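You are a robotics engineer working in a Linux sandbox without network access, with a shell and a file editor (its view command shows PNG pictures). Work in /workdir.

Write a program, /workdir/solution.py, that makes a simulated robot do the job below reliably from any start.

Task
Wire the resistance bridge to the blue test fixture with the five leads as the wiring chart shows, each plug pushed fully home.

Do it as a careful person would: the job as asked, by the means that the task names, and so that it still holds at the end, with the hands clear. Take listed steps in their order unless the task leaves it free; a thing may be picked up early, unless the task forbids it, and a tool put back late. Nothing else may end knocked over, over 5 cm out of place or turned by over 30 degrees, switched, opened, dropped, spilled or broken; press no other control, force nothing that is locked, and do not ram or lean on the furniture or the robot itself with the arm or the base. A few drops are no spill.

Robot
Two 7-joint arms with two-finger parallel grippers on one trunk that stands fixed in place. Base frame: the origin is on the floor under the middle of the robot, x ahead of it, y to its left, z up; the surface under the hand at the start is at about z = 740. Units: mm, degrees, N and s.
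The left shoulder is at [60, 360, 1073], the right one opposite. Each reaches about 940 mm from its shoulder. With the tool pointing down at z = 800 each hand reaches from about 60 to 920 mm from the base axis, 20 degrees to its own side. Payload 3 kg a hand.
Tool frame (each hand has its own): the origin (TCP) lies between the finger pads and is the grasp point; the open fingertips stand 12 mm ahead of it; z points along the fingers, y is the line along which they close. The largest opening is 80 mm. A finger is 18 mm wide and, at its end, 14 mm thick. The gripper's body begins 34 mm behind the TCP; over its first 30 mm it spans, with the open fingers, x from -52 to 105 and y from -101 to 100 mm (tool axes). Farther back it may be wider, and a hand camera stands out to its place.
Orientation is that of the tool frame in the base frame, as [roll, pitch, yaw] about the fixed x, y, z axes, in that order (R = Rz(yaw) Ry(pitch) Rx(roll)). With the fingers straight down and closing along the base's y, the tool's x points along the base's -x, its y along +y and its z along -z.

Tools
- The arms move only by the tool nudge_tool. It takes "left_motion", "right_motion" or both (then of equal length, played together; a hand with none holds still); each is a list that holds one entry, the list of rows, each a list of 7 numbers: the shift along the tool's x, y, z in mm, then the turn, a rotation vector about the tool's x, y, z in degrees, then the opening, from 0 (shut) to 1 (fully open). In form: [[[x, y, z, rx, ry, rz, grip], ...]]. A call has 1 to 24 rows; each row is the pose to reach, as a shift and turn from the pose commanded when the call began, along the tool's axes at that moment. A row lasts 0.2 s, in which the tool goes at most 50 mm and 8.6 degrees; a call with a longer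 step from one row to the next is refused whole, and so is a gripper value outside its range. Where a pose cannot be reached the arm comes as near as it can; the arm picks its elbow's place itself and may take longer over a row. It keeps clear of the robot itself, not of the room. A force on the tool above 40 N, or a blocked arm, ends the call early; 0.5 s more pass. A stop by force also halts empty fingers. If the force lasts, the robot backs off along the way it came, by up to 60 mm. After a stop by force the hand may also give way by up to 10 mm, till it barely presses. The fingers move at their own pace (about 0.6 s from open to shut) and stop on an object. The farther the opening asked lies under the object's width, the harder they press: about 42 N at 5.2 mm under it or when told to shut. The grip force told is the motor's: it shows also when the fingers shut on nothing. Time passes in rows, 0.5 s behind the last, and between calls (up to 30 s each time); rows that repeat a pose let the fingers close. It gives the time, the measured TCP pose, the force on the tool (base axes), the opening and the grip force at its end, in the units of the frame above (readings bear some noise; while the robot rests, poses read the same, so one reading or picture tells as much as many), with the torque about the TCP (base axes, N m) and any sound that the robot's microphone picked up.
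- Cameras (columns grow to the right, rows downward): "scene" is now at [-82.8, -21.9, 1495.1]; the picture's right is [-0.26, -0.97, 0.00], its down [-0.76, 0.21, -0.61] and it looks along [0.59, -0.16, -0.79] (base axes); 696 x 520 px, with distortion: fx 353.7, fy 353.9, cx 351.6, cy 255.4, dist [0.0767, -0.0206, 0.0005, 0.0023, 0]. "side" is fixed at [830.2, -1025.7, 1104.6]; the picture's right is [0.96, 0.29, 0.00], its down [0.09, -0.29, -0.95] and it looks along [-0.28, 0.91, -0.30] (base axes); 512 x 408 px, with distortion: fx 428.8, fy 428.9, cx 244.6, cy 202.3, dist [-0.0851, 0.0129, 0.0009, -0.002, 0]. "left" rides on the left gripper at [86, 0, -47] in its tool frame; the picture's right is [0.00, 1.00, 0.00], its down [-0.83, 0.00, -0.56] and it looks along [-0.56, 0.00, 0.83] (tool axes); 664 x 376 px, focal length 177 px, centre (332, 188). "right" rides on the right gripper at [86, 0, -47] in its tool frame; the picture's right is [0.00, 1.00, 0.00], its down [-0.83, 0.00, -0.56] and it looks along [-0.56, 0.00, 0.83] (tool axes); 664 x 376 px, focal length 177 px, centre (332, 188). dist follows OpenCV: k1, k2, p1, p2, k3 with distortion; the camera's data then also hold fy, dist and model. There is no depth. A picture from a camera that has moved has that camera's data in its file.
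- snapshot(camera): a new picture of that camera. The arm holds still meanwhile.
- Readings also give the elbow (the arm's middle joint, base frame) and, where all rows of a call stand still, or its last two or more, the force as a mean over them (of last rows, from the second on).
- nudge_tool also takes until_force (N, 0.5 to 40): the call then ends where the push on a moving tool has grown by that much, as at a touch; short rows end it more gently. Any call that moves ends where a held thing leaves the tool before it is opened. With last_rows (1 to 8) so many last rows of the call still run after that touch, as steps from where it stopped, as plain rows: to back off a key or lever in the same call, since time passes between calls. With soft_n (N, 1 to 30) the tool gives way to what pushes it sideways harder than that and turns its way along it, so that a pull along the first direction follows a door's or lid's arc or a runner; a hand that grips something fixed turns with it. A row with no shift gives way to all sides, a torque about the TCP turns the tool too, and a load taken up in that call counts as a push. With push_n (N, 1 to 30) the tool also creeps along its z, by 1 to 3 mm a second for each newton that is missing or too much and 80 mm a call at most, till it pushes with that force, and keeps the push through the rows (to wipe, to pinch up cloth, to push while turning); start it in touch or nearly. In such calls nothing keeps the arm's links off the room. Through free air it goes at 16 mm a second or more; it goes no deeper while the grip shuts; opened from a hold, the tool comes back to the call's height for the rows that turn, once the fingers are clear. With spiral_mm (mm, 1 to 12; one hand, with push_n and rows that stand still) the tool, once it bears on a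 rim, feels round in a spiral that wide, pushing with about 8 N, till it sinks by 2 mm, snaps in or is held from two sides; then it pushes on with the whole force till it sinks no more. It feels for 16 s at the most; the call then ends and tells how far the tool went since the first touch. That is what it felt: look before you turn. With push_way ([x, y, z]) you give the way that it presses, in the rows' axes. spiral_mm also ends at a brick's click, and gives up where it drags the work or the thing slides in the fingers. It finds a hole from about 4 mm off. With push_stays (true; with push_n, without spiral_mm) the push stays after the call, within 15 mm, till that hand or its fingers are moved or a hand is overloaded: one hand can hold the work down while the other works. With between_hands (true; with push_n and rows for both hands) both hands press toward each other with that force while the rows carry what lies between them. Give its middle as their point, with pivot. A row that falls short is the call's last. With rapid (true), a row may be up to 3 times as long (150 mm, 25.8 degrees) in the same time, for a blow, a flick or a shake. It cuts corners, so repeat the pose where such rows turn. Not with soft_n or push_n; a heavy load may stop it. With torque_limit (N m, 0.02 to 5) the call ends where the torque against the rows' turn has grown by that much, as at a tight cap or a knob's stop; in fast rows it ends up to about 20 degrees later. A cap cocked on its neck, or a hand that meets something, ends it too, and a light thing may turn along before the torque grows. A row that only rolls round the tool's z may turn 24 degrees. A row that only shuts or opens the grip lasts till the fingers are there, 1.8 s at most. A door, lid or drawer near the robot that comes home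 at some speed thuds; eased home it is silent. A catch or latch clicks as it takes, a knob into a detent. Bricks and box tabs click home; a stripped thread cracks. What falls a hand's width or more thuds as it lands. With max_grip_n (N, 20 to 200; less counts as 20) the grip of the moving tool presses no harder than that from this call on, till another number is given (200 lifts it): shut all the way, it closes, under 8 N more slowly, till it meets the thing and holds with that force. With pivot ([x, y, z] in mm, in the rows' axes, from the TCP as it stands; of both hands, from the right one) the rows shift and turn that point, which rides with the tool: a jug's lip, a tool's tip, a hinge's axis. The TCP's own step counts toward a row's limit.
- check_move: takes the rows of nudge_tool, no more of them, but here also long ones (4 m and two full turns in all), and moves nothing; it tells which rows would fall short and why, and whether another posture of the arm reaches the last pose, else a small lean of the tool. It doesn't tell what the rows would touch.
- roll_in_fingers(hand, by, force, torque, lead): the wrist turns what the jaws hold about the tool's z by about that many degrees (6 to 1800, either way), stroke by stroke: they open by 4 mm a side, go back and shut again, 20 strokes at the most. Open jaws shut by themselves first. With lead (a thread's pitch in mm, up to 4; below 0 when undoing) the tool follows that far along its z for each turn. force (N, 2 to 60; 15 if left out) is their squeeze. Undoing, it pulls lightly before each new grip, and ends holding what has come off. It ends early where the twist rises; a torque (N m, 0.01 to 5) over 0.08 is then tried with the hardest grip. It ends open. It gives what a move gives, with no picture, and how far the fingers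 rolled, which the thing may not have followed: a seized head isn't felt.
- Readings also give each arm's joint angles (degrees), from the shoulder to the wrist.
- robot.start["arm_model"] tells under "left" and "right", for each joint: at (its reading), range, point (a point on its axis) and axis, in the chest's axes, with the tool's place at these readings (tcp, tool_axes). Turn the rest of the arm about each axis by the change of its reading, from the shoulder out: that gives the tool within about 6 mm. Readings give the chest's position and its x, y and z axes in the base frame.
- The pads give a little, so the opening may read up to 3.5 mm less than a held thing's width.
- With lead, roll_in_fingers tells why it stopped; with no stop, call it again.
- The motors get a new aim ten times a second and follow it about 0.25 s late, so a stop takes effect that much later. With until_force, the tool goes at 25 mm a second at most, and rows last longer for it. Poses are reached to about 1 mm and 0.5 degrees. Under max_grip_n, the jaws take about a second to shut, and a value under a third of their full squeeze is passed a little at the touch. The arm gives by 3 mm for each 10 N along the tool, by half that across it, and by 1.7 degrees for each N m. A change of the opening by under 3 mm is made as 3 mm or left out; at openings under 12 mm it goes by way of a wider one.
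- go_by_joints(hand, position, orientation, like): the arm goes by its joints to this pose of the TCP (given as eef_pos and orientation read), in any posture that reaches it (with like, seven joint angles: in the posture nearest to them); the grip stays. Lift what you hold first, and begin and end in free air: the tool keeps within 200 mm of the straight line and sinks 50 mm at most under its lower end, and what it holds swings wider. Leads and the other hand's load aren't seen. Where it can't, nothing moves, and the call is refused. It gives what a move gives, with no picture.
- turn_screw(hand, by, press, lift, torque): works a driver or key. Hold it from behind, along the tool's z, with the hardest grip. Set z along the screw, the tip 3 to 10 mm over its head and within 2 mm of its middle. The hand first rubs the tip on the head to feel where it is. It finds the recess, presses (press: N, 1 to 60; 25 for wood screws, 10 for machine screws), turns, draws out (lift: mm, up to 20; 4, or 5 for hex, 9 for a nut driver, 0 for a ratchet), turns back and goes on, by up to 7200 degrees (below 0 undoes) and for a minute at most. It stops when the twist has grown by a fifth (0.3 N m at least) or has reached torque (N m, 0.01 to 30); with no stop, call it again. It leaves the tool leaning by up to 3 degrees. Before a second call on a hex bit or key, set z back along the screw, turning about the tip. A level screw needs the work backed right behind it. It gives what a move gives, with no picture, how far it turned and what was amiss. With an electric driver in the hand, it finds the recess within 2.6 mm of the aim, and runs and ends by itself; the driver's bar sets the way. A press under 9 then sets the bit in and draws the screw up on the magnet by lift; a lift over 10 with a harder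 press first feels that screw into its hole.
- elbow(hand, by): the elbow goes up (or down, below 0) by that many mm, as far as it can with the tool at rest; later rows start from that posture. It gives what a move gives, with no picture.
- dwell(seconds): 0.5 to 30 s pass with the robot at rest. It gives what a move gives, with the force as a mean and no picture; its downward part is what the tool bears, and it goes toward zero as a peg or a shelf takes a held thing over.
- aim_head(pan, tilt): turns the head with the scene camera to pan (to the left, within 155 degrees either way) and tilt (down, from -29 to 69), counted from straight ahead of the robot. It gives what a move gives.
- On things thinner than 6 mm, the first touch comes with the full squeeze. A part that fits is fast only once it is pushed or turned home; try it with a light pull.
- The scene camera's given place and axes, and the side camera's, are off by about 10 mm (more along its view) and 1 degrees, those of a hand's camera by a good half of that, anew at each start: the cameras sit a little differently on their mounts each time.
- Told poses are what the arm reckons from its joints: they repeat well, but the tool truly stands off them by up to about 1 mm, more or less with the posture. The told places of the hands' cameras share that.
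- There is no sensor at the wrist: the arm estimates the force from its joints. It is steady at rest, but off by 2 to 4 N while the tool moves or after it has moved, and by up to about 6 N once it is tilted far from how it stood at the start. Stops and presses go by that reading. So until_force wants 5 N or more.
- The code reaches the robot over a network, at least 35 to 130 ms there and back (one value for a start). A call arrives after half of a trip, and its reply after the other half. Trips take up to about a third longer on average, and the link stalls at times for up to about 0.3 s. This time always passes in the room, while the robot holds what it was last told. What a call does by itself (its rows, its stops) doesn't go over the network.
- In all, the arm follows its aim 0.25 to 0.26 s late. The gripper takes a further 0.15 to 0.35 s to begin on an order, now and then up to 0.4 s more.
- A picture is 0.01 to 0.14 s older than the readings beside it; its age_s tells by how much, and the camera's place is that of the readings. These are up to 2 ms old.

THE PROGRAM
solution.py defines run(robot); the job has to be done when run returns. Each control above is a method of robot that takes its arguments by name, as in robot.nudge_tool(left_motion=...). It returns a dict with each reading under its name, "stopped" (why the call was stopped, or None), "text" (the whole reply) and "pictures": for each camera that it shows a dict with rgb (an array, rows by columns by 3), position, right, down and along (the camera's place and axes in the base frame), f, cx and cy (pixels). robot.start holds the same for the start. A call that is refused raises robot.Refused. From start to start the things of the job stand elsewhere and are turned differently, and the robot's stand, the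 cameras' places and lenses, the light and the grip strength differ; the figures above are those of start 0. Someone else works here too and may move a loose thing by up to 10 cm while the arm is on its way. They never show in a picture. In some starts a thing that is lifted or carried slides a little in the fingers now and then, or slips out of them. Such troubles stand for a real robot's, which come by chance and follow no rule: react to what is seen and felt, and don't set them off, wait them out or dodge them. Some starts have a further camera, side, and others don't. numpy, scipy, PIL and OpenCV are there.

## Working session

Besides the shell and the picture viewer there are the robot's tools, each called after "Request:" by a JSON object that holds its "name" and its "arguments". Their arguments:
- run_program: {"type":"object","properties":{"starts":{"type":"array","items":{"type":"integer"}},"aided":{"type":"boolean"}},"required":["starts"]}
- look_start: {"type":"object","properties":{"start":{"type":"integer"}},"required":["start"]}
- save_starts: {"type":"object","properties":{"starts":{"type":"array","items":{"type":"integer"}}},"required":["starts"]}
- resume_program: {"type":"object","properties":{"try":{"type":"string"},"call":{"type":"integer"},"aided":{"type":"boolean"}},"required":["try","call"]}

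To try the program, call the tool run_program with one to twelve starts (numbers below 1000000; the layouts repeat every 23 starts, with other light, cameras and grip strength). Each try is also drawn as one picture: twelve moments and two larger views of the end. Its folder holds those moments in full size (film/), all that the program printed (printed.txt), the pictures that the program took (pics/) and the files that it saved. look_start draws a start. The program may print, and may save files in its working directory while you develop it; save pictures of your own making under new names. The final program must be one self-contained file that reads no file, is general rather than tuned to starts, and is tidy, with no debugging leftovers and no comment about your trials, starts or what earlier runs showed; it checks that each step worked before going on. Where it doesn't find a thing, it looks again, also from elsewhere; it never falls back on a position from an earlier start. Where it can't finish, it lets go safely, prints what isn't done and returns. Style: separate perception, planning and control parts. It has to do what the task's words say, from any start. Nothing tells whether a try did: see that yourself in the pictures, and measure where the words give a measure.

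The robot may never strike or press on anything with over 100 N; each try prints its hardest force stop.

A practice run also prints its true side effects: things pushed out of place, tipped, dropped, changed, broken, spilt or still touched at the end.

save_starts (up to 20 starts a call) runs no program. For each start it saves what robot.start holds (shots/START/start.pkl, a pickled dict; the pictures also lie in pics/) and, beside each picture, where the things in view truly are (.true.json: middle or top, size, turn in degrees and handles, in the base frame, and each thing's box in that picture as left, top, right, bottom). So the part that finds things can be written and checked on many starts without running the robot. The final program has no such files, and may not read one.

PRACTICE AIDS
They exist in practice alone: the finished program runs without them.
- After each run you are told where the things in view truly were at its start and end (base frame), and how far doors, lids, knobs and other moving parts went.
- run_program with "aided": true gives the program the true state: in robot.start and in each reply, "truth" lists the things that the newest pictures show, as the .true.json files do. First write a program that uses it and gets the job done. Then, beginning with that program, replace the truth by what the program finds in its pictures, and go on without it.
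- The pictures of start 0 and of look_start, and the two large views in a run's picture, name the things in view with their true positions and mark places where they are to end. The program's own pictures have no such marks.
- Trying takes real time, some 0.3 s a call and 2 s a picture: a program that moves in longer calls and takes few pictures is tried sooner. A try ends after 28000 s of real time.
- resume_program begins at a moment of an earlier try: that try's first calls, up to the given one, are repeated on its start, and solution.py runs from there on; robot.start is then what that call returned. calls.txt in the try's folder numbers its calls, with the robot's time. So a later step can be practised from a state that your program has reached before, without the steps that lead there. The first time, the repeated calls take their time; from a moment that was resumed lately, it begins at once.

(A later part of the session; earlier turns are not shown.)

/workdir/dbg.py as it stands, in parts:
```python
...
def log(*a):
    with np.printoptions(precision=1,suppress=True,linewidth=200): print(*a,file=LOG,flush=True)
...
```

```bash
cd /workdir; cat > sl.sh <<'EOF'
#!/bin/bash
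# short log
grep -vE '^      (push|posture)|^    down' runs/$1/log.txt | cut -c1-110 | sed -E 's/the (.*) lead to socket (.) of the (.).* t=/\1 \3\2 t=/; s/array//g; s/ False//; s/ None//; s/  +/ /g; s/\[ /[/g; s/(took [0-9.]+) \[.* (.*)\]/\1 z\2/; s/it sank and bears a/sank/; s/(rock \S+) \[\S+ (\S+) \S+\] \S+/\1:\2/; s/(measure .*) \[.*/\1/; s/s far as the arm can: //; s/beh 10 //; s/ op [0-9]+//; s/ aim .*//; s/[()]//g' | tr '\n' '|' | sed 's/|#/\n#/g; s/| /|/g; s/ |/|/g'; echo
EOF
./sl.sh 017_start73 | cut -c1-480
```

```text
 POSTURE LOST [101.5 -58.9 -72.7 151.2 -78.5 59.5 60.4] [268.9 -473.7 7.8]|mount [0.5 0.2 0.2] [1.2 -3.2 1. ] [[555.1, 100.6, 779.9], 45.2, [727. , -79.9, 779.9], 36.
#p12 c33 black b5 t=46|measure 0.86 -> 0.87 dip -4.7 lift 0.3|insert 0.0 hd 137 lean 30 [-142.3 -152.8]|FAKE 4|took 11.5 z0.4|follow 0 0.71 [1.9 -1. ] -0.7|enter 0.0 [-1.3 8.1 0.1]|rock 3.0:15.6|rock -3.0:16.3 
#p15 c65 blue b4 t=96|measure 0.87 -> 0.87 dip -1.2 lift 2.4|insert 2.0 beh 7 hd 136 lean 27 [-109.1 -230.1]|FAKE -4|took 11.5 z0.1|follow 0 0.76 [-1.1 1. ] 0.7|enter 0.0 [-0.4 4.1 -0.2]|spiral [-0.1 13.5 4.1] sank|rock 3.0:16.7 
#p18 c93 green b3 t=147|POSTURE LOST [154.3 -66.5 -111. 112.3 -97.3 41.1 47.5] [299.1 -372. -3.9]|plug [-90. , -56.5], 134, '0.90'|shift 5.0 beh -20 hd 134 lean -46 [-110. -56.3] [-95.8, -143.9], 155|took 2.5 z1.1
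#p23 c119 green b3 t=199|measure 0.89 -> 0.88 dip -1.8 lift 0.6|insert 0.0 hd 158 lean 27 [-64. -134.3]|FAKE 7|took 11.9 z0.7|follow 0 0.73 [-0.8 1. ] 1.4|enter 0.0 [0.2 2.5 -0. ]|spiral [-0. 8.1 -3.3] sank|rock 3.0 [0.2 9.9 -2. ] 27.6|rock -3.0:13.1|rock 6.0:14.8|rock -5.0:15.6|rock 9.0:16.6|rock 0.0:17. 
#p26 c157 yellow b2 t=260|plug [-111.1, -90.5], 134, '0.89'|shift 3.0 beh -5 hd 134 lean -46 [-116.1 -90.5] [-114. , -129.7], 143|took 11.5 z0.5
#p31 c182 yellow b2 t=303|measure 0.88 -> 0.88 dip -1.2 lift 1.4|insert 0.0 hd 155 lean 27 [-102. -127.2]|FAKE -7|took 11.5 z1.2|follow 0 0.70 [-0.6 1. ] 1.4|enter 0.0 [-0.1 4.3 -0.1]|spiral [0.2 10.4 5.1] sank|rock 3.0:15.8|rock -3.0:16.6|rock 6.0:20.9|rock -5.0:23.9 
#p34 c223 red b1 t=367|measure 0.89 -> 0.88 dip -1.8 lift 1.6|insert 0.0 hd 135 lean 27 [-96. -197.1]|FAKE 0|took 11.5 z0.5|follow 0 0.59 [-1.9 2. ] 0.0|enter 0.0 [0. 2.1 0.3]|spiral [2.1 14.5 2.6] sank
#p37 c251 yellow f1 t=414|plug [328. , -107.7], -35, '0.90'|measure 0.90 -> 0.89 dip -0.5 lift -1.3|insert 3.4 hd -15 lean 26 [319.1 -109.2]|FAKE 5|took 11.5 z3.7|follow 1 0.85 [0.2 1. ] -0.7|enter 0.0 [0.4 -0.7 -0. ]|spiral [3.7 0.5 5. ]|enter 4.0 [-0.2 0.7 4.1]|spiral [2.6 1.2 8.9]|enter -4.0 [0.2 1.2 -4.8]|spiral [2.6 2.6 0.4]|MISHAP the plug didn't go home
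#p45 c299 yellow f1 t=535|follow 1 0.87 [-0.5 1. ] 0.0|measure 0.90 -> 0.89 dip -2.8 lift 0.1|insert 1.0 hd -11 lean 19 [319.5 -107.3]|FAKE -5|took 11.9 z0.4|follow 1 0.82 [-0.5 0. ] 0.0|enter 0.0 [-0.5 1.6 -0.9]|spiral [0.7 7.3 3.8] sank|rock 3.0:10.2|rock -3.0:11.3|rock 6.0:12.9|rock -5.0:14.|rock 9.0:14.7|rock 0.0:18.1 SNAP
#p49 c339 red f2 t=605|plug [322.4, -188.9], -37, '0.90'|shift 3.6 beh -20 hd 142 lean 0 [342.2 -186.3] [343. , -175.9], 138|took 2.9 z0.5
#p54 c361 red f2 t=646|measure 0.90 -> 0.89 dip -1.2 lift -0.4|insert 0.0 hd -40 lean 27 [312.9 -179.7]|FAKE 9|took 11.9 z0.4|follow 1 0.70 [-0.4 -0. ] 0.0|enter 0.0 [-0.2 -0.5 -0.2]|spiral [0.8 5.3 -5.8] sank|enter 4.0 [0.2 -0.3 3.8]|spiral [3.1 -0.2 9.1]|enter -4.0 [0.8 4.6 -5.6]|spiral [0.9 7.9 -3.4] sank|rock 3.0:9.2|rock -3.0:12.3|rock 6.0 [1.5 13.1 1. ] 30.3|rock -5.0:16.3 SNAP
#p57 c404 blue f3 t=740|measure 0.90 -> 0.89 dip -2.3 lift 1.0|insert 0.0 hd -21 lean 28 [310.9 -223.6]|FAKE -8|took 11.2 z4.4|follow 1 0.67 [-0.2 2. ] 0.0|enter 0.0 [0.7 4. 0.2]|spiral [-2.3 24.9 -5.9] sank|rock 3.0:25.5|rock -3.0:24.5|rock 6.0:25.6|rock -5.0:24.2|rock 9.0:25.7|rock 0.0:24.9|MISHAP the plug didn't go home
#p60 c446 blue f3 t=829|follow 1 0.70 [0.3 8. ] 0.0|measure 0.87 -> 0.86 dip 0.5 lift 1.0|insert 0.0 hd 16 lean 25 [326.4 -197.1]|FAKE 0|took 11.5 z0.5|follow 1 0.69 [0.2 0. ] 0.0|enter 0.0 [-0.4 11.2 1. ]
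#p64 c474 black f4 t=873|plug [228.5, -115. ], -25, '0.86'|measure 0.86 -> 0.88 dip -4.2 lift -1.0|insert 5.5 beh 7 hd -26 lean 30 [221.8 -117.2]|FAKE 0|took 11.5 z7.4|width 1.4 [276.9 -83.6 114.4]|MISHAP no single plug is between the fingers
#p71 c503 black f4 t=923|plug [254.9, -111.9], -22, '0.76'|measure 0.76 -> 0.81 dip -9.3 lift -3.3|insert 5.2 hd -22 lean 26 [245.2 -115.9]|FAKE 0|took 11.5 z|follow 1 0.48 [-2.3 -18.3] -1.2|enter 0.0 [0.1 2.6 -0.2]|spiral [-0.1 13.7 -2.5] sank|rock 3.0:15.7|rock -3.0:15.7|rock 6.0 [-0.3 16.6 -1. ] 22.1|rock -5.0:16.3|rock 9.0:18.6|rock 0.0:19.6 
#p78 c546 green f5 t=1008|plug|shift 5.7 beh 78 hd 29 lean 20 [263.7 -81.7] [301.4, -164.9], -36|MISHAP the place is out of reach
#p84 c566 green f5 t=1039|plug|shift 6.3 beh 98 hd 16 lean 20 [258.2 -95. ] [281.6, -167.9], -36|took 4.0 z0.4|shift stopped stopped in row 19 right hand: the force on the tool changed by as much as was asked; the c|MISHAP the lead is caught, or has slipped
#p90 c591 green f5 t=1083|plug|shift 5.7 beh 98 hd 31 lean 0 [244. -111.9] [265. , -179.4], -38|took 3.2 z4.6|shift stopped stopped in row 6 right hand: the force on the tool changed by as much as was asked; the co|MISHAP the lead is caught, or has slipped
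#p96 c616 green f5 t=1128|plug [283.1, -66.7], -11, '0.61'|shift 5.1 beh 78 hd 2 lean 0 [236.6 -125.2] [244.7, -182.7], -40|took 2.9 z4.6
#p102 c641 green f5 t=1176|measure 0.81 -> 0.80 dip 12.2 lift 3.3|insert 0.0 hd 22 lean 13 [319.2 -152.1]|FAKE 0|took 11.5 z0.4|follow 1 0.52 [-23.8 -11.7] -8.0|enter 0.0 [0.3 -1.7 -0.3]|spiral [1.6 6.1 2.2] sank|rock 3.0:13.6|rock -3.0:15.2|rock 6.0:16.5|rock -5.0:17.6|rock 9.0:17.9|rock 0.0:19.3|MISHAP the plug didn't go home
#p105 c692 green f5 t=1261|follow 1 0.57 [0.4 -3. ] -2.1|measure 0.77 -> 0.77 dip 12.2 lift 2.6|insert 0.0 hd 30 lean 13 [320.9 -154.1]|FAKE 0|took 11.5 z0.7|follow 1 0.54 [0.6 -2. ] -1.4|enter 0.0 [1.1 1.2 1. ]|spiral [1.5 6.8 -0.1] sank|rock 3.0:7.4|rock -3.0:8.|rock 6.0:8.3|rock -5.0:10.3|rock 9.0:11.1|rock 0.0:11.9|MISHAP the plug didn't go home
#p109 c735 green f5 t=1339|follow 1 0.57 [0.9 -5. ] -2.8|measure 0.77 -> 0.78 dip 13.3 lift 1.9|insert 0.1 hd 35 lean 3 [322.7 -153.4]|FAKE 0|took 11.5 z0.8|follow 1 0.45 [-0.1 0.9] 0.6|follow 1 0.52 [-0.3 0. ] 0.0|enter 0.0 [-0.2 7.8 -0.1]|rock 3.0:14.5|rock -3.0:14.5|rock 6.0:16.5|rock -5.0:17.4|rock 9.0:22.9|rock 0.0:24.|MISHAP the plug didn't go home
#p114 c793 green f5 t=1425|follow 1 0.55 [-1.1 0. ] -0.7|measure 0.79 -> 0.75 dip 11.0 lift 2.9|insert 0.0 hd 38 lean 14 [324.2 -156.4]|FAKE 0|took 11.9 z0.3|follow 1 0.55 [-1. 0.] -0.7|enter 0.0 [0.1 0.1 -0.2]|spiral [-0.2 7.6 2.2] sank|rock 3.0:11.7|rock -3.0 [0.2 12.8 0. ] 22.7|rock 6.0:19.|rock -5.0:20.|rock 9.0:21.6|rock 0.0:22.7|MISHAP the plug didn't go home
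#p118 c845 green f5 t=1507|follow 1 0.57 [-2.2 0. ] -1.4|measure 0.77 -> 0.75 dip 12.2 lift 3.4|insert 0.3 hd 38 lean -3 [325.1 -157. ]|FAKE 0|took 11.9 z0.5|follow 1 0.26 [0.3 1.7] 1.2|follow 1 0.53 [1.3 0. ] 0.7|enter 0.0 [0.5 2.3 -0.3]|spiral [1.3 12.8 2.3] sank|rock 3.0 [1.4 13.9 2. ] 11.5|rock -3.0:15.2|rock 6.0:17.2|rock -5.0:18.1|rock 9.0:19.9|rock 0.0:20.5|MISHAP the plug didn't go home
#p123 c897 green f5 t=1592|follow 1 0.26 [-97.1 -5.6] 20.2|measure 0.51 -> 0.29 dip 12.4 lift 6.8|insert 0.0 hd 37 lean 26 [324.6 -168.6]|FAKE 0|took 0.0 z0.6|width 0.0 [324.4 -169. 15.4]|MISHAP no single plug is between the fingers
#p126 c910 green f5 t=1617|measure 0.51 -> 0.30 dip 10.3 lift 6.2|insert 0.4 hd 26 lean 26 [324.8 -167.5]|FAKE 0|took 0.0 z0.7|width 0.0 [325.3 -167.7 15.5]|MISHAP no single plug is between the fingers|END wall 3601|
```

```bash
cd /workdir; ls; wc -l src/*; cat mk.sh; ls runs | tail -20
```

```text
aid.py
base.py
cal.pkl
dbg.py
dbg2.py
e1.py
e10.py
e2.py
e3.py
e4.py
e5.py
e6.py
e7.py
e8.py
e9.py
ed.py
kin.py
lib.py
log.txt
mk.sh
mont.py
pics
pushes.py
runs
shots
sl.sh
solution.py
src
start0
t1.py
t10.py
t11.py
t12.py
t13.py
t14.py
t15.py
t16.py
t17.py
t18.py
t19.py
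t2.py
t20.py
t21.py
t22.py
t3.py
t4.py
t5.py
t6.py
t7.py
t8.py
t9.py
tl.py
truthlib.py
v
views.py
  176 src/a_geometry.py
  172 src/b_sockets.py
  214 src/c_leads.py
  129 src/d_print.py
  241 src/h_plan.py
  118 src/m_arm.py
  116 src/n_scout.py
  206 src/p_hand.py
  170 src/q_job.py
 1542 total
#!/bin/bash
cat src/[a-y]_*.py dbg.py "$@" > solution.py
011_start28
011_start29
011_start32
011_start36
011_start37
011_start40
011_start43
011_start45
012_start47
012_start50
012_start53
013_start47
014_start47
015_start47
015_start50
015_start53
016_start53
017_start73
017_start76
017_start79
```

```bash
cd /workdir; cat src/a_geometry.py src/b_sockets.py
```

```text
"""Wires the resistance bridge to the test fixture as the wiring chart shows.

The right hand does the work with its own camera.  Lengths are in mm, angles
in degrees, and all places are in the robot's base frame.
"""
import itertools
from dataclasses import dataclass, field, replace

import cv2
import numpy as np
from scipy import ndimage
from scipy.optimize import least_squares
from scipy.spatial import cKDTree
from scipy.spatial.transform import Rotation

# =============================================================================
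# The things, and geometry
# =============================================================================

COLOURS = ("red", "yellow", "green", "blue", "black")
NOMINAL_TABLE = 740.0
SOCKET_HEIGHT = 40.0
SOCKET_PITCH = 42.0
SOCKET_RADIUS = 8.0
BRIDGE, FIXTURE = 0, 1
PLUG_RADIUS = 6.5
PIN_TIP, BODY_FRONT, BODY_BACK, PLUG_END = 28.5, 10.5, -17.5, -28.5   # along a plug, from its middle
WRIST_MIDDLE = 20.0
UP = np.array([0.0, 0.0, 1.0])


class Unfinished(Exception):
    """The job can't be carried on."""


def unit(vector):
    vector = np.asarray(vector, float)
    return vector / np.linalg.norm(vector)


def direction(heading):
    angle = np.radians(heading)
    return np.stack([np.cos(angle), np.sin(angle), 0.0 * angle], axis=-1)


def heading_of(vector):
    return np.degrees(np.arctan2(vector[1], vector[0]))


def wrap(angle):
    return (angle + 180.0) % 360.0 - 180.0


def unwound(heading):
    """A heading as it lies within the range of the wrist."""
    return WRIST_MIDDLE + wrap(heading - WRIST_MIDDLE)


def turned(rotation_vector):
    return Rotation.from_rotvec(rotation_vector, degrees=True).as_matrix()


def hand_axes(heading, lean):
    """Tool axes with the camera behind and the fingers leaning towards the heading."""
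    ahead, angle = direction(heading), np.radians(lean)
    z = ahead * np.sin(angle) - UP * np.cos(angle)
    x = -ahead * np.cos(angle) - UP * np.sin(angle)
    return np.column_stack([x, np.cross(z, x), z])


@dataclass
class Pose:
    """A place of the TCP, with the heading and lean of hand_axes."""
    position: np.ndarray
    heading: float
    lean: float

    @property
    def axes(self):
        return hand_axes(self.heading, self.lean)

    def shifted(self, shift):
        return Pose(self.position + shift, self.heading, self.lean)

    def at_height(self, height):
        return self.shifted((height - self.position[2]) * UP)

    def towards(self, other, share):
        return Pose(self.position + share * (other.position - self.position),
                    self.heading + share * (other.heading - self.heading),
                    self.lean + share * (other.lean - self.lean))


@dataclass
class Panel:
    """A row of five sockets: its middle, and the heading that leads into them."""
    middle: np.ndarray
    heading: float

    @property
    def inward(self):
        return direction(self.heading)

    @property
    def right(self):
        return direction(self.heading - 90.0)

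    def socket(self, index):
        return self.middle + (index - 2) * SOCKET_PITCH * self.right

    def point(self, right, inward, height):
        """A place given from the foot of the middle socket."""
        return self.middle + right * self.right + inward * self.inward + (height - SOCKET_HEIGHT) * UP

    def local(self, points):
        axes = np.column_stack([self.right, self.inward, UP])
        return (np.asarray(points) - self.middle) @ axes + SOCKET_HEIGHT * UP


@dataclass
class Block:
    """An upright box, given by its limits in a panel's frame."""
    frame: Panel
    low: tuple
    high: tuple

    def distance(self, points):
        """Distance of points from the box, below 0 inside it."""
        local = self.frame.local(points)
        beyond = np.maximum(self.low - local, local - self.high)
        return np.linalg.norm(np.maximum(beyond, 0), axis=-1) + np.minimum(beyond.max(axis=-1), 0)

    def hides(self, eye, points):
        """Whether the box stands between the eye and each point."""
        start = self.frame.local(eye)
        rays = self.frame.local(points) - start + 1e-6
        near, far = (self.low - start) / rays, (self.high - start) / rays
        entry, leave = np.minimum(near, far).max(axis=-1), np.maximum(near, far).min(axis=-1)
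        return (entry < leave) & (entry < 1) & (leave > 0)


@dataclass
class Plug:
    """A loose plug: its middle, the heading of its pin, how well it was seen, and how far its pin dips."""
    colour: str
    middle: np.ndarray
    heading: float
    score: float = 0.0
    dip: float = 0.0

    def along(self, distance):
        angle = np.radians(self.dip)
        return self.middle + distance * (np.cos(angle) * direction(self.heading) - np.sin(angle) * UP)


@dataclass
class Bench:
    """What is known of the work place.  The frame is the bridge's front as first found."""
    frame: Panel
    panels: list
    white: np.ndarray = field(default_factory=lambda: np.ones(3))
    plugged: dict = field(default_factory=dict)

    @property
    def table(self):
        return self.frame.middle[2] - SOCKET_HEIGHT

    def boxes(self):
        return [Block(self.panels[BRIDGE], (-113, 0, 0), (113, 150, 105)),
                Block(self.panels[FIXTURE], (-116, 0, 0), (116, 150, 82))]

    def seated_plugs(self, bottom=SOCKET_HEIGHT - 7):
        return [Block(self.panels[number], ((index - 2) * SOCKET_PITCH - 7, -42, bottom),
                      ((index - 2) * SOCKET_PITCH + 7, 0, SOCKET_HEIGHT + 7))
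                for number, index in self.plugged]


# =============================================================================
# Perception: pictures, sockets and the camera's mount
# =============================================================================

class Mount:
    """How the hand camera truly sits against its told place, in its own axes."""

    def __init__(self, turn=(0, 0, 0), shift=(0, 0, 0)):
        self.turn, self.shift = np.array(turn, float), np.array(shift, float)
        self.rotation = turned(self.turn)


class View:
    """A picture with the place of its camera."""

    def __init__(self, picture, mount, opening=80.0):
        self.opening = opening
        self.rgb = np.asarray(picture["rgb"], np.float32)
        self.grey = self.rgb.mean(axis=2)
        self.focal = float(picture["f"])
        self.centre = np.array([picture["cx"], picture["cy"]], float) - 0.5
        self.told_position = np.array(picture["position"], float)
        axes = np.column_stack([picture["right"], picture["down"], picture["along"]])
        self.told_axes = Rotation.from_matrix(axes).as_matrix()
        self.set_mount(mount)

    def set_mount(self, mount):
        self.position = self.told_position + self.told_axes @ mount.shift
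        self.axes = self.told_axes @ mount.rotation

    def project(self, points):
        seen = (np.asarray(points) - self.position) @ self.axes
        depth = np.where(seen[..., 2:] > 1.0, seen[..., 2:], 1e-3)
        return seen[..., :2] / depth * self.focal + self.centre

    def at_height(self, pixels, height):
        """Where the rays of these pixels meet a level plane; NaN if they don't."""
        flat = (np.asarray(pixels, float) - self.centre) / self.focal
        rays = np.concatenate([flat, np.ones_like(flat[..., :1])], axis=-1) @ self.axes.T
        with np.errstate(divide="ignore", invalid="ignore"):
            reach = (height - self.position[2]) / rays[..., 2:]
        return self.position + np.where(reach > 0, reach, np.nan) * rays

    def sample(self, image, points):
        """The image's values at a 2-D array of places; NaN outside the picture."""
        pixels = np.clip(self.project(points), -1e4, 1e4).astype(np.float32)
        return cv2.remap(image, pixels[..., 0], pixels[..., 1], cv2.INTER_LINEAR,
                         borderMode=cv2.BORDER_CONSTANT, borderValue=(np.nan,) * 3)


def dark_spots(view):
    """Pixels at the middles of small, compact dark patches on a light ground."""
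    grey = cv2.GaussianBlur(view.grey, (0, 0), 0.6)
    ground = cv2.morphologyEx(grey, cv2.MORPH_CLOSE, np.ones((25, 25), np.uint8))
    spots = []
    for level in (0.55, 0.65, 0.75):
        count, _, stats, middles = cv2.connectedComponentsWithStats((grey < level * ground).astype(np.uint8))
        for (_, _, width, height, area), middle in zip(stats[1:], middles[1:]):
            if 6 <= area <= 900 and area > 0.45 * width * height and max(width, height) < 3.5 * min(width, height):
                if all(np.hypot(*(middle - other)) > 2 for other in spots):
                    spots.append(middle)
    return np.array(spots).reshape(-1, 2)


def socket_outline(view, panel, index):
    """The pixel at the middle of a socket's dark disc near its expected place, or None."""
    angles = np.linspace(0, 2 * np.pi, 32, endpoint=False)
    spokes = np.column_stack([np.cos(angles), np.sin(angles)])
    radii = np.arange(5.0, 11.6, 0.25)
    plane = np.array([panel.right, UP])
    steps = np.arange(-18.0, 18.1, 0.5)
    grid = np.stack(np.meshgrid(steps, steps), axis=-1)
    patch = view.sample(view.grey, panel.socket(index) + grid @ plane)
    if not np.isfinite(patch).all():
        return None
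    inner = np.hypot(*grid[14:-14, 14:-14].transpose(2, 0, 1))
    template = np.clip(inner - SOCKET_RADIUS + 0.5, 0, 1).astype(np.float32)
    match = cv2.matchTemplate(patch, template, cv2.TM_CCOEFF_NORMED, mask=(inner <= 11).astype(np.float32))
    row, column = np.unravel_index(np.nanargmax(match), match.shape)
    middle = np.array([column - 14, row - 14]) * 0.5
    for _ in range(2):
        rays = view.sample(view.grey, panel.socket(index) + (middle + spokes[:, None] * radii[:, None]) @ plane)
        dark, light = np.median(rays[:, :4]), np.median(rays[:, -6:])
        if not dark < 0.7 * light:
            return None
        edge = radii[0] - 0.125 + 0.25 * np.clip((light - rays) / (light - dark), 0, 1).sum(axis=1)
        clean = (np.abs(rays[:, -6:].mean(axis=1) - light) < 0.3 * (light - dark)) & (rays[:, 0] < (dark + light) / 2)
        if clean.sum() < 24:
            return None
        terms = np.column_stack([spokes, np.ones(len(spokes))])[clean]
        fit = np.linalg.lstsq(terms, edge[clean], rcond=None)[0]
        middle = middle + fit[:2]
    if abs(fit[2] - SOCKET_RADIUS) > 1.3 or np.std(terms @ fit - edge[clean]) > 0.6:
        return None
    return view.project(panel.socket(index) + middle @ plane)


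def sight_sockets(view, panel):
    """The sockets of a panel that a picture shows plainly, as (index, pixel)."""
    if (panel.middle - view.position) @ panel.inward < 30:
        return []
    found = [(index, socket_outline(view, panel, index)) for index in range(5)]
    return [(index, pixel) for index, pixel in found if pixel is not None]


def find_panels(view, table):
    """All rows of five sockets in a picture."""
    places = view.at_height(dark_spots(view), table + SOCKET_HEIGHT)
    places = places[np.linalg.norm(places - view.position, axis=1) < 800]
    if len(places) < 5:
        return []
    tree, rows = cKDTree(places), []
    for first, last in tree.query_pairs(4.5 * SOCKET_PITCH):
        span = places[last] - places[first]
        if np.linalg.norm(span) < 3.6 * SOCKET_PITCH:
            continue
        misses, members = tree.query(places[first] + np.outer(np.arange(5) / 4, span))
        if misses.max() > 4.0:
            continue
        panel = Panel(places[members].mean(axis=0), heading_of(span) + 90.0)
        if (panel.middle - view.position) @ panel.inward < 0:
            panel.heading = wrap(panel.heading + 180.0)
        rows.append((len(sight_sockets(view, panel)), -misses.sum(), panel))
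    panels = []
    for plain, _, panel in sorted(rows, key=lambda row: row[:2], reverse=True):
        if plain >= 3 and all(np.linalg.norm(panel.middle - other.middle) > 150 for other in panels):
            panels.append(panel)
    return panels


def calibrate(views, panels, mount):
    """Fits the camera's mount and the panels to the sockets that several views show."""
    for view in views:
        view.set_mount(mount)
    sightings = [(view, number, index, pixel) for view in views for number, panel in enumerate(panels)
                 for index, pixel in sight_sockets(view, panel)]

    def unpack(values):
        rows = values[7:].reshape(-1, 3)
        return (Mount(values[:3], values[3:6]),
                [Panel(np.array([x, y, values[6]]), heading) for x, y, heading in rows])

    def errors(values):
        trial, rows = unpack(values)
        for view in views:
            view.set_mount(trial)
        misses = [view.project(rows[number].socket(index)) - pixel for view, number, index, pixel in sightings]
        return np.concatenate(misses + [0.2 * values[:3], 0.04 * values[3:6]])

    guess = np.concatenate([mount.turn, mount.shift, [panels[0].middle[2]]]
                           + [[*panel.middle[:2], panel.heading] for panel in panels])
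    fit = least_squares(errors, guess, loss="soft_l1", f_scale=0.5)
    return (*unpack(fit.x), errors(fit.x)[:-6].reshape(-1, 2))



def median_colour(view, places):
    return np.nanmedian(view.sample(view.rgb, places).reshape(-1, 3), axis=0)


def blueness(view, panel):
    """How blue the case is above a row of sockets."""
    red, _, blue = median_colour(view, panel.point(np.arange(-100.0, 100.0)[None, :, None], 10.0, 78.0))
    return (blue - red) / (blue + red)


def mat_colour(view, frame):
    """The light's tint, from the grey mat in front of the panels."""
    colour = median_colour(view, frame.point(np.arange(-250.0, 250.0, 5.0)[None, :, None],
                                             np.arange(-200.0, -60.0, 5.0)[:, None, None], 0.0))
    return colour / colour.mean()
```

```bash
cd /workdir; cat src/c_leads.py src/d_print.py
```

```text
# =============================================================================
# Perception: leads and plugs
# =============================================================================

def ramp(values, low, high):
    return np.clip((values - low) / (high - low), 0.0, 1.0)


def colour_shares(rgb):
    """How much each pixel of a white-balanced image looks like each bright lead."""
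    red, green, blue = np.moveaxis(rgb / (rgb.max(axis=-1, keepdims=True) + 6.0), -1, 0)
    return {"red": ramp(red - np.maximum(green, blue), 0.2, 0.45),
            "yellow": ramp(np.minimum(red, green) - blue, 0.24, 0.44),
            "green": ramp(green - np.maximum(red, blue), 0.08, 0.24),
            "blue": ramp(blue - red, 0.32, 0.5)}


def behind_hand(view, points):
    """Whether points are out of the picture or may be hidden by the fingers."""
    column, row = np.moveaxis(view.project(points) - view.centre, -1, 0)
    reach = (view.opening / 2 + 14) * 1.8 + 20 + 1.1 * (row - 42)
    return (row > 140) | (row < -186) | (np.abs(column) > 330) | ((row > 42) & (np.abs(column) < reach))


class TopView:
    """A patch of the table seen from straight above, pieced together from views."""

    def __init__(self, views, bench, low, high, step):
        self.frame, self.low, self.step = bench.frame, np.array(low, float), step
        self.eye = views[0].position if len(views) == 1 else None
        right, inward = np.meshgrid(*(np.arange(a, b, step) for a, b in zip(low, high)))
        self.places = self.frame.point(right[..., None], inward[..., None], PLUG_RADIUS - 1.0)
        nearest = np.full(right.shape, np.inf)
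        self.shares = {name: np.zeros(right.shape, np.float32) for name in COLOURS + ("pin",)}
        for view in views:
            hidden = behind_hand(view, self.places)
            for block in bench.boxes() + bench.seated_plugs():
                hidden |= Block(block.frame, np.subtract(block.low, 2), np.add(block.high, 2)).hides(
                    view.position, self.places)
            distance = np.where(hidden, np.inf, np.linalg.norm(self.places - view.position, axis=-1))
            rgb = np.nan_to_num(view.sample(view.rgb, self.places)) / bench.white.astype(np.float32)
            for name, share in self.classify(rgb, hidden).items():
                np.copyto(self.shares[name], share, where=distance < nearest, casting="unsafe")
            nearest = np.minimum(nearest, distance)
        self.seen = np.isfinite(nearest)

    def disc(self, width):
        size = 2 * int(width / self.step / 2) + 1
        return cv2.getStructuringElement(cv2.MORPH_ELLIPSE, (size, size))

    def classify(self, rgb, hidden):
        rgb = cv2.GaussianBlur(rgb, (0, 0), 0.6 / self.step) + 1.0
        shares = colour_shares(rgb)
        lightest, darkest = rgb.max(axis=-1), rgb.min(axis=-1)
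        other = hidden | (sum(shares.values()) > 0.3)
        mat = np.where(other, np.median(lightest[~other]), lightest)
        ground = cv2.medianBlur(np.clip(mat, 1, 255).astype(np.uint8), 2 * int(25 / self.step) + 1)
        shares["black"] = np.clip(np.log(ground / lightest) / 0.35, -0.2, 2.0)
        shares["pin"] = np.clip(np.log(darkest / ground) / 0.5, -0.4, 1.5)
        return shares

    def pixels(self, points):
        """Where points show.  With a single view, their height counts."""
        if self.eye is not None:
            rays = points - self.eye
            points = self.eye + rays * (self.places[0, 0, 2] - self.eye[2]) / rays[..., 2:]
        return (self.frame.local(points)[..., :2] - self.low) / self.step

    def value(self, image, points):
        column, row = np.moveaxis(self.pixels(points), -1, 0)
        return ndimage.map_coordinates(image, [row, column], order=1)

    def lead_mask(self, colour):
        """Where a lead of this colour shows.  Black must stand out from shadows."""
        share = self.shares[colour]
        if colour == "black":
            share = cv2.morphologyEx(share, cv2.MORPH_TOPHAT, self.disc(17))
        return cv2.morphologyEx((share > 0.6).astype(np.uint8), cv2.MORPH_OPEN, self.disc(2.5)) > 0


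# What tells a plug from above.  Each cue is a strip that has to stand out against one or two
# others; a strip is (back, front, from, to) along and across the plug.
PLUG_CUES = (
    ("lead", (-16, 9, 3.5, 6), [(-16, 9, 8, 10)]),
    ("lead", (-16, 9, -6, -3.5), [(-16, 9, -10, -8)]),
    ("lead", (5, 9, -5, 5), [(12, 16, -5, 5)]),
    ("lead", (-16.5, -12, -6, 6), [(-29, -23, 5, 7), (-29, -23, -7, -5)]),
    ("lead", (-40, -22, -1, 1), [(-40, -26, 5, 7), (-40, -26, -7, -5)]),
    ("pin", (12.5, 26, -0.8, 0.8), [(12.5, 26, 3.5, 5.5), (12.5, 26, -5.5, -3.5)]),
)


def plug_scores(top, colour, middles, headings, dips=0.0):
    """How much it looks as if a plug lay at each of these poses, from 0 to 1."""
    dips = np.radians(dips + 0.0 * headings)[:, None]
    axes = np.cos(dips) * direction(headings) - np.sin(dips) * UP
    sides = np.cross(axes, -UP if top.eye is None else middles - top.eye)
    origins = top.pixels(middles)
    lengthwise, crosswise = (top.pixels(middles + way / np.linalg.norm(way, axis=1, keepdims=True)) - origins
                             for way in (axes, sides))
    maps = np.stack([origins, lengthwise, crosswise], axis=-1).transpose(1, 0, 2).astype(np.float32)

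    def mean(image, strip):
        along, across = np.meshgrid(np.linspace(*strip[:2], 5), np.linspace(*strip[2:], 4))
        columns, rows = maps @ np.array([np.ones(along.size), along.ravel(), across.ravel()], np.float32)
        return cv2.remap(image, columns, rows, cv2.INTER_LINEAR).mean(axis=1)

    logs = []
    for kind, strip, others in PLUG_CUES:
        image = top.shares[colour if kind == "lead" else kind]
        contrasts = [mean(image, strip) - mean(image, other) for other in others]
        contrast = (np.min(contrasts, axis=0) + np.mean(contrasts, axis=0)) / 2
        logs.append(np.log(0.04 + np.tanh(1.3 * np.maximum(contrast, 0))))
    return np.exp(np.mean(logs, axis=0))


def refine_plug(tops, plug):
    """The best pose near that of the plug, with its score.  Two views also give its height and dip."""
    near, lifts = range(-3, 4), range(-3, 4) if len(tops) > 1 else [0]
    grid = np.array(list(itertools.product((-2, 0, 2), near, near, lifts, lifts)), float)
    for size in (1.0, 1.0, 0.5, 0.3, 0.15):
        steps = size * grid * [1.5, 0.7, 2.0, 1.0, 3.5]
        middles = plug.along(steps[:, :1]) + steps[:, 1:2] * direction(plug.heading + 90) + steps[:, 3:4] * UP
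        headings, dips = plug.heading + steps[:, 2], plug.dip + steps[:, 4]
        scores = np.mean([plug_scores(top, plug.colour, middles, headings, dips) for top in tops], axis=0)
        best = np.argmax(scores)
        plug = Plug(plug.colour, middles[best], wrap(headings[best]), float(scores[best]), dips[best])
    return plug


def find_plugs(top, colour, count):
    """The best few matches for a loose plug of this colour, best first."""
    stride = max(1, round(2.0 / top.step))
    body = cv2.GaussianBlur(top.shares[colour], (0, 0), 4.0 / top.step)[::stride, ::stride]
    seeds = top.places[::stride, ::stride][body > (0.3 if colour == "black" else 0.6)][:30000] + UP
    if len(seeds) == 0:
        return []
    headings = np.arange(0.0, 360.0, 10.0)
    scores = np.array([plug_scores(top, colour, seeds, np.full(len(seeds), heading)) for heading in headings])
    best, plugs = scores.max(axis=0), []
    while len(plugs) < count + 3 and best.max() > 0.1:
        peak = np.argmax(best)
        plugs.append(refine_plug([top], Plug(colour, seeds[peak], headings[np.argmax(scores[:, peak])])))
        best[np.linalg.norm(seeds - seeds[peak], axis=1) < 25] = 0
    return sorted(plugs, key=lambda plug: -plug.score)[:count]


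def trace_cable(top, plug, length=420.0, stride=10.0):
    """Points along the cable, from the plug's end on."""
    share = cv2.GaussianBlur(top.lead_mask(plug.colour).astype(np.float32), (0, 0), 1.5 / top.step)
    bends = np.arange(-24.0, 24.1, 3.0)
    paths = plug.along(PLUG_END)[None, None]
    headings, scores = np.array([plug.heading + 180.0]), np.zeros(1)
    for _ in range(int(length / stride)):
        turns = (headings[:, None] + bends).ravel()
        parents = np.repeat(np.arange(len(paths)), len(bends))
        steps = stride * direction(turns)
        probes = paths[parents, -1][:, None] + steps[:, None] * np.array([0.33, 0.67, 1.0])[:, None]
        gains = scores[parents] + top.value(share, probes).mean(axis=1) - np.tile((bends / 35) ** 2, len(paths))
        order = np.argsort(-gains)
        cells = np.round(np.column_stack([probes[order, -1, :2] / 1.5, turns[order] / 8]))
        keep = order[np.sort(np.unique(cells, axis=0, return_index=True)[1])[:120]]
        paths = np.concatenate([paths[parents[keep]], probes[keep, -1:]], axis=1)
        headings, scores = turns[keep], gains[keep]
    return paths[0]



def cable_end(top, other):
    """Follows a cable from its other plug to where it is last seen, and gives the way back from there."""
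    path = trace_cable(top, other, 480.0)
    shown = top.value(cv2.dilate(top.lead_mask(other.colour).astype(np.float32), top.disc(5)), path) > 0.5
    runs = np.nonzero(np.convolve(shown, np.ones(3), "valid") == 3)[0]
    return path[:runs[-1] + 3][::-1] if len(runs) else None


def lead_clutter(top, colour):
    """Where leads of other colours lie: 1 for a cable and 4 for a plug."""
    bright = {name: top.lead_mask(name).astype(np.uint8) for name in COLOURS[:4]}
    masks = dict(bright, black=(top.lead_mask("black") & (cv2.dilate(sum(bright.values()), top.disc(18)) == 0)))
    masks = [mask.astype(np.uint8) for name, mask in masks.items() if name != colour]
    return np.max([mask + 3 * cv2.morphologyEx(mask, cv2.MORPH_OPEN, top.disc(9)) for mask in masks],
                  axis=0).astype(np.float32)


def bright_colour(rgb):
    """The bright colour that most of these white-balanced pixels have, or None."""
    shares = {name: share.mean() for name, share in colour_shares(np.nan_to_num(rgb)).items()}
    return max(shares, key=shares.get) if max(shares.values()) > 0.45 else None


def seated_colour(view, bench, box, index):
    """The colour of the plug in a socket, or None, from a picture of the panel from in front and above."""
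    panel, right = bench.panels[box], (index - 2) * SOCKET_PITCH
    body = view.sample(view.rgb, panel.point(right + np.arange(-3.0, 3.1)[None, :, None],
                                             np.arange(-26.0, -14.0)[:, None, None], SOCKET_HEIGHT))
    paper = median_colour(view, panel.point(np.arange(-100.0, 100.0)[None, :, None], 0.0, 48.0))
    return bright_colour(body / bench.white) or ("black" if np.median(body) < 0.5 * paper.mean() else None)


def held_colour(view, bench, hand, back):
    """The colour of the plug between the fingers, given the place of its body's back."""
    steps = np.arange(-3.0, 3.1, 0.5)
    places = back + steps[None, :, None] * hand.axes[:, 1] + steps[:, None, None] * UP
    return bright_colour(view.sample(view.rgb, places) / bench.white) or "black"


def likeliest_ends(top, plugs, count):
    """Of several matches for a plug, those that look best and have a long cable behind them."""
    def merit(plug):
        mask = cv2.dilate(top.lead_mask(plug.colour).astype(np.float32), top.disc(3))
        return plug.score + 0.3 * top.value(mask, trace_cable(top, plug, 150.0)).mean()
    return sorted(plugs, key=merit, reverse=True)[:count]

# =============================================================================
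# Perception: the print on the panels, and the wiring chart
# =============================================================================

def blur_within(image, mask, sigma):
    weight = cv2.GaussianBlur(mask.astype(np.float32), (0, 0), sigma)
    return cv2.GaussianBlur(np.where(mask, image, 0).astype(np.float32), (0, 0), sigma) / (weight + 1e-4)


def ink_of(grey, size):
    """How much darker than the paper around it each pixel is."""
    grey = cv2.GaussianBlur(np.nan_to_num(grey), (0, 0), 1.0) + 1.0
    return 1.0 - grey / cv2.morphologyEx(grey, cv2.MORPH_CLOSE, np.ones((size, size), np.uint8))


def lettering(ink):
    """The word in a patch of ink, brought to a standard size for comparison."""
    weights = ramp(ink, 0.35 * ink.max(), 0.6 * ink.max() + 1e-6) + 1e-9
    grids = []
    for axis, count in ((1, 20), (0, 48)):
        profile = weights.sum(axis=axis)
        first, last = np.interp([0.02, 0.98], np.cumsum(profile) / profile.sum(), np.arange(len(profile)) + 0.5)
        margin = (last - first) / count * 3
        grids.append(np.linspace(first - margin, last + margin, count))
    word = cv2.GaussianBlur(ndimage.map_coordinates(ink, np.meshgrid(*grids, indexing="ij"), order=1), (0, 0), 0.8)
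    return (word - word.mean()).ravel() / (word.std() * np.sqrt(word.size) + 1e-6)


class Face:
    """The print on a panel: the sockets' labels, and a pattern to find the panel again by."""

    HALF_WIDTH = 108.0

    def __init__(self, view, panel, label_heights):
        self.pattern = self.strip(view, panel, 0.0)
        rights, heights = np.arange(-20.5, 20.6, 0.25), np.arange(*label_heights[::-1], -0.25)
        self.labels = [lettering(ink_of(view.sample(view.grey, panel.point(
            (index - 2) * SOCKET_PITCH + rights[None, :, None], 0.0, heights[:, None, None])), 31))
            for index in range(5)]

    def strip(self, view, panel, margin):
        """The fine detail of a panel's print, seen square on at 1 mm a pixel."""
        rights = np.arange(-self.HALF_WIDTH - margin, self.HALF_WIDTH + margin + 0.5)
        places = panel.point(rights[None, :, None], 0.0, np.arange(27.0, 67.0)[:, None, None])
        rgb = np.nan_to_num(view.sample(view.rgb, places)) + 1.0
        plain = ~behind_hand(view, places) & (rgb.min(axis=-1) > 0.55 * rgb.max(axis=-1))
        grey = rgb.mean(axis=-1)
        detail = blur_within(grey, plain, 1.0) / (blur_within(grey, plain, 5.0) + 1.0) - 1.0
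        return np.where(plain, np.clip(detail, -0.3, 0.3), 0.0).astype(np.float32)

    def match(self, view, panel, margin):
        """The panel shifted along its row to where the pattern fits best, after the score."""
        strip = self.strip(view, panel, margin)
        energy = np.convolve((strip ** 2).sum(axis=0), np.ones(self.pattern.shape[1]), "valid")
        own = (self.pattern ** 2).sum()
        scores = cv2.matchTemplate(strip, self.pattern, cv2.TM_CCORR)[0] / np.sqrt((energy + 0.1 * own) * own)
        peak = int(np.argmax(scores[1:-1])) + 1
        before, top, after = scores[peak - 1:peak + 2]
        shift = peak - margin + np.clip((before - after) / (2 * (before - 2 * top + after) - 1e-9), -1, 1)
        return float(top), Panel(panel.middle + shift * panel.right, panel.heading)

    def locate(self, view, panel, reach):
        """The score and pose of the best match within about that many mm of the panel's known pose."""
        step, count, margin = min(reach / 2, 7.0), max(2, int(reach / 7)), reach
        while step > 0.5:
            trials = [Panel(panel.middle + depth * step * panel.inward, panel.heading + twist * step * 0.7)
                      for depth in range(-count, count + 1) for twist in range(-min(count, 6), min(count, 6) + 1)]
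            score, panel = max((self.match(view, trial, margin) for trial in trials), key=lambda pair: pair[0])
            step, count, margin = step / 2, 1, 8
        return score, panel


def chart_bars(rgb, colour):
    """The ends of each possible bar of this colour on light paper; its thin middle may not show."""
    labels, _ = ndimage.label(colour_shares(rgb)[colour] > 0.2)
    paper, pieces, bars = rgb.min(axis=-1), [], []
    for label, (rows, columns) in enumerate(ndimage.find_objects(labels), 1):
        around = paper[max(rows.start - 6, 0):rows.stop + 6, max(columns.start - 6, 0):columns.stop + 6]
        if (labels[rows, columns] == label).sum() > 30 and np.median(around) > 0.75 * np.percentile(paper, 80):
            pieces.append(np.argwhere(labels == label))
    for pair in itertools.combinations_with_replacement(pieces, 2):
        rows, columns = np.concatenate(pair).T
        if max(45, 2.5 * np.ptp(rows)) < np.ptp(columns) < 150:
            ends = np.array([columns.min() - 0.5, columns.max() + 0.5])
            bars.append(np.column_stack([ends, np.polyval(np.polyfit(columns, rows, 1), ends)]))
    return bars[:5]


def chart_frame(rgb):
    """The chart's colours from the top down, and the map from (share of a bar, row) to pixels."""
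    bright, fits = COLOURS[:4], []
    for bars in itertools.product(*(chart_bars(rgb, colour) for colour in bright)):
        order = np.argsort([bar[:, 1].mean() for bar in bars])
        pixels = np.concatenate([bars[k] for k in order])
        for black in range(5):
            places = np.array([[end, row] for row in range(5) if row != black for end in (0, 1)], float)
            frame = cv2.findHomography(places, pixels)[0]
            if frame is None:
                continue
            error = np.abs(cv2.perspectiveTransform(places[None], frame)[0] - pixels).max()
            column, row = cv2.perspectiveTransform(np.array([[[0.1, black], [0.9, black]]]), frame)[0].T
            shade = ndimage.map_coordinates(rgb.max(axis=-1), [row, column], order=1, cval=255).max()
            names = [bright[k] for k in order]
            if error < 2.5:
                fits.append((shade + 20 * error, names[:black] + ["black"] + names[black:], frame))
    return min(fits, key=lambda fit: fit[0])[1:] if fits else (None, None)


def read_chart(view, bench, faces):
    """For each colour its socket on the bridge and on the fixture; None if that isn't plain."""
    upright = cv2.GaussianBlur(view.rgb[::-1, ::-1] / bench.white.astype(np.float32), (0, 0), 0.6)
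    colours, frame = chart_frame(upright)
    if colours is None:
        return None
    sockets = []
    for face, shares in zip(faces, (np.linspace(-0.76, -0.04, 180), np.linspace(1.06, 1.44, 110))):
        words = []
        for row in range(5):
            places = np.stack(np.meshgrid(shares, np.linspace(row - 0.48, row + 0.48, 60)), axis=-1)
            pixels = cv2.perspectiveTransform(places, frame).astype(np.float32)
            words.append(lettering(ink_of(cv2.remap(upright.mean(axis=-1), pixels, None, cv2.INTER_CUBIC), 51)))
        likeness = np.array(words) @ np.array(face.labels).T
        ranked = sorted(itertools.permutations(range(5)), key=lambda order: -likeness[range(5), order].sum())
        best, second = likeness[range(5), ranked[0]], likeness[range(5), ranked[1]]
        if best.min() < 0.7 or best.sum() - second.sum() < 0.1:
            return None
        sockets.append(ranked[0])
    return dict(zip(colours, zip(*sockets)))
```

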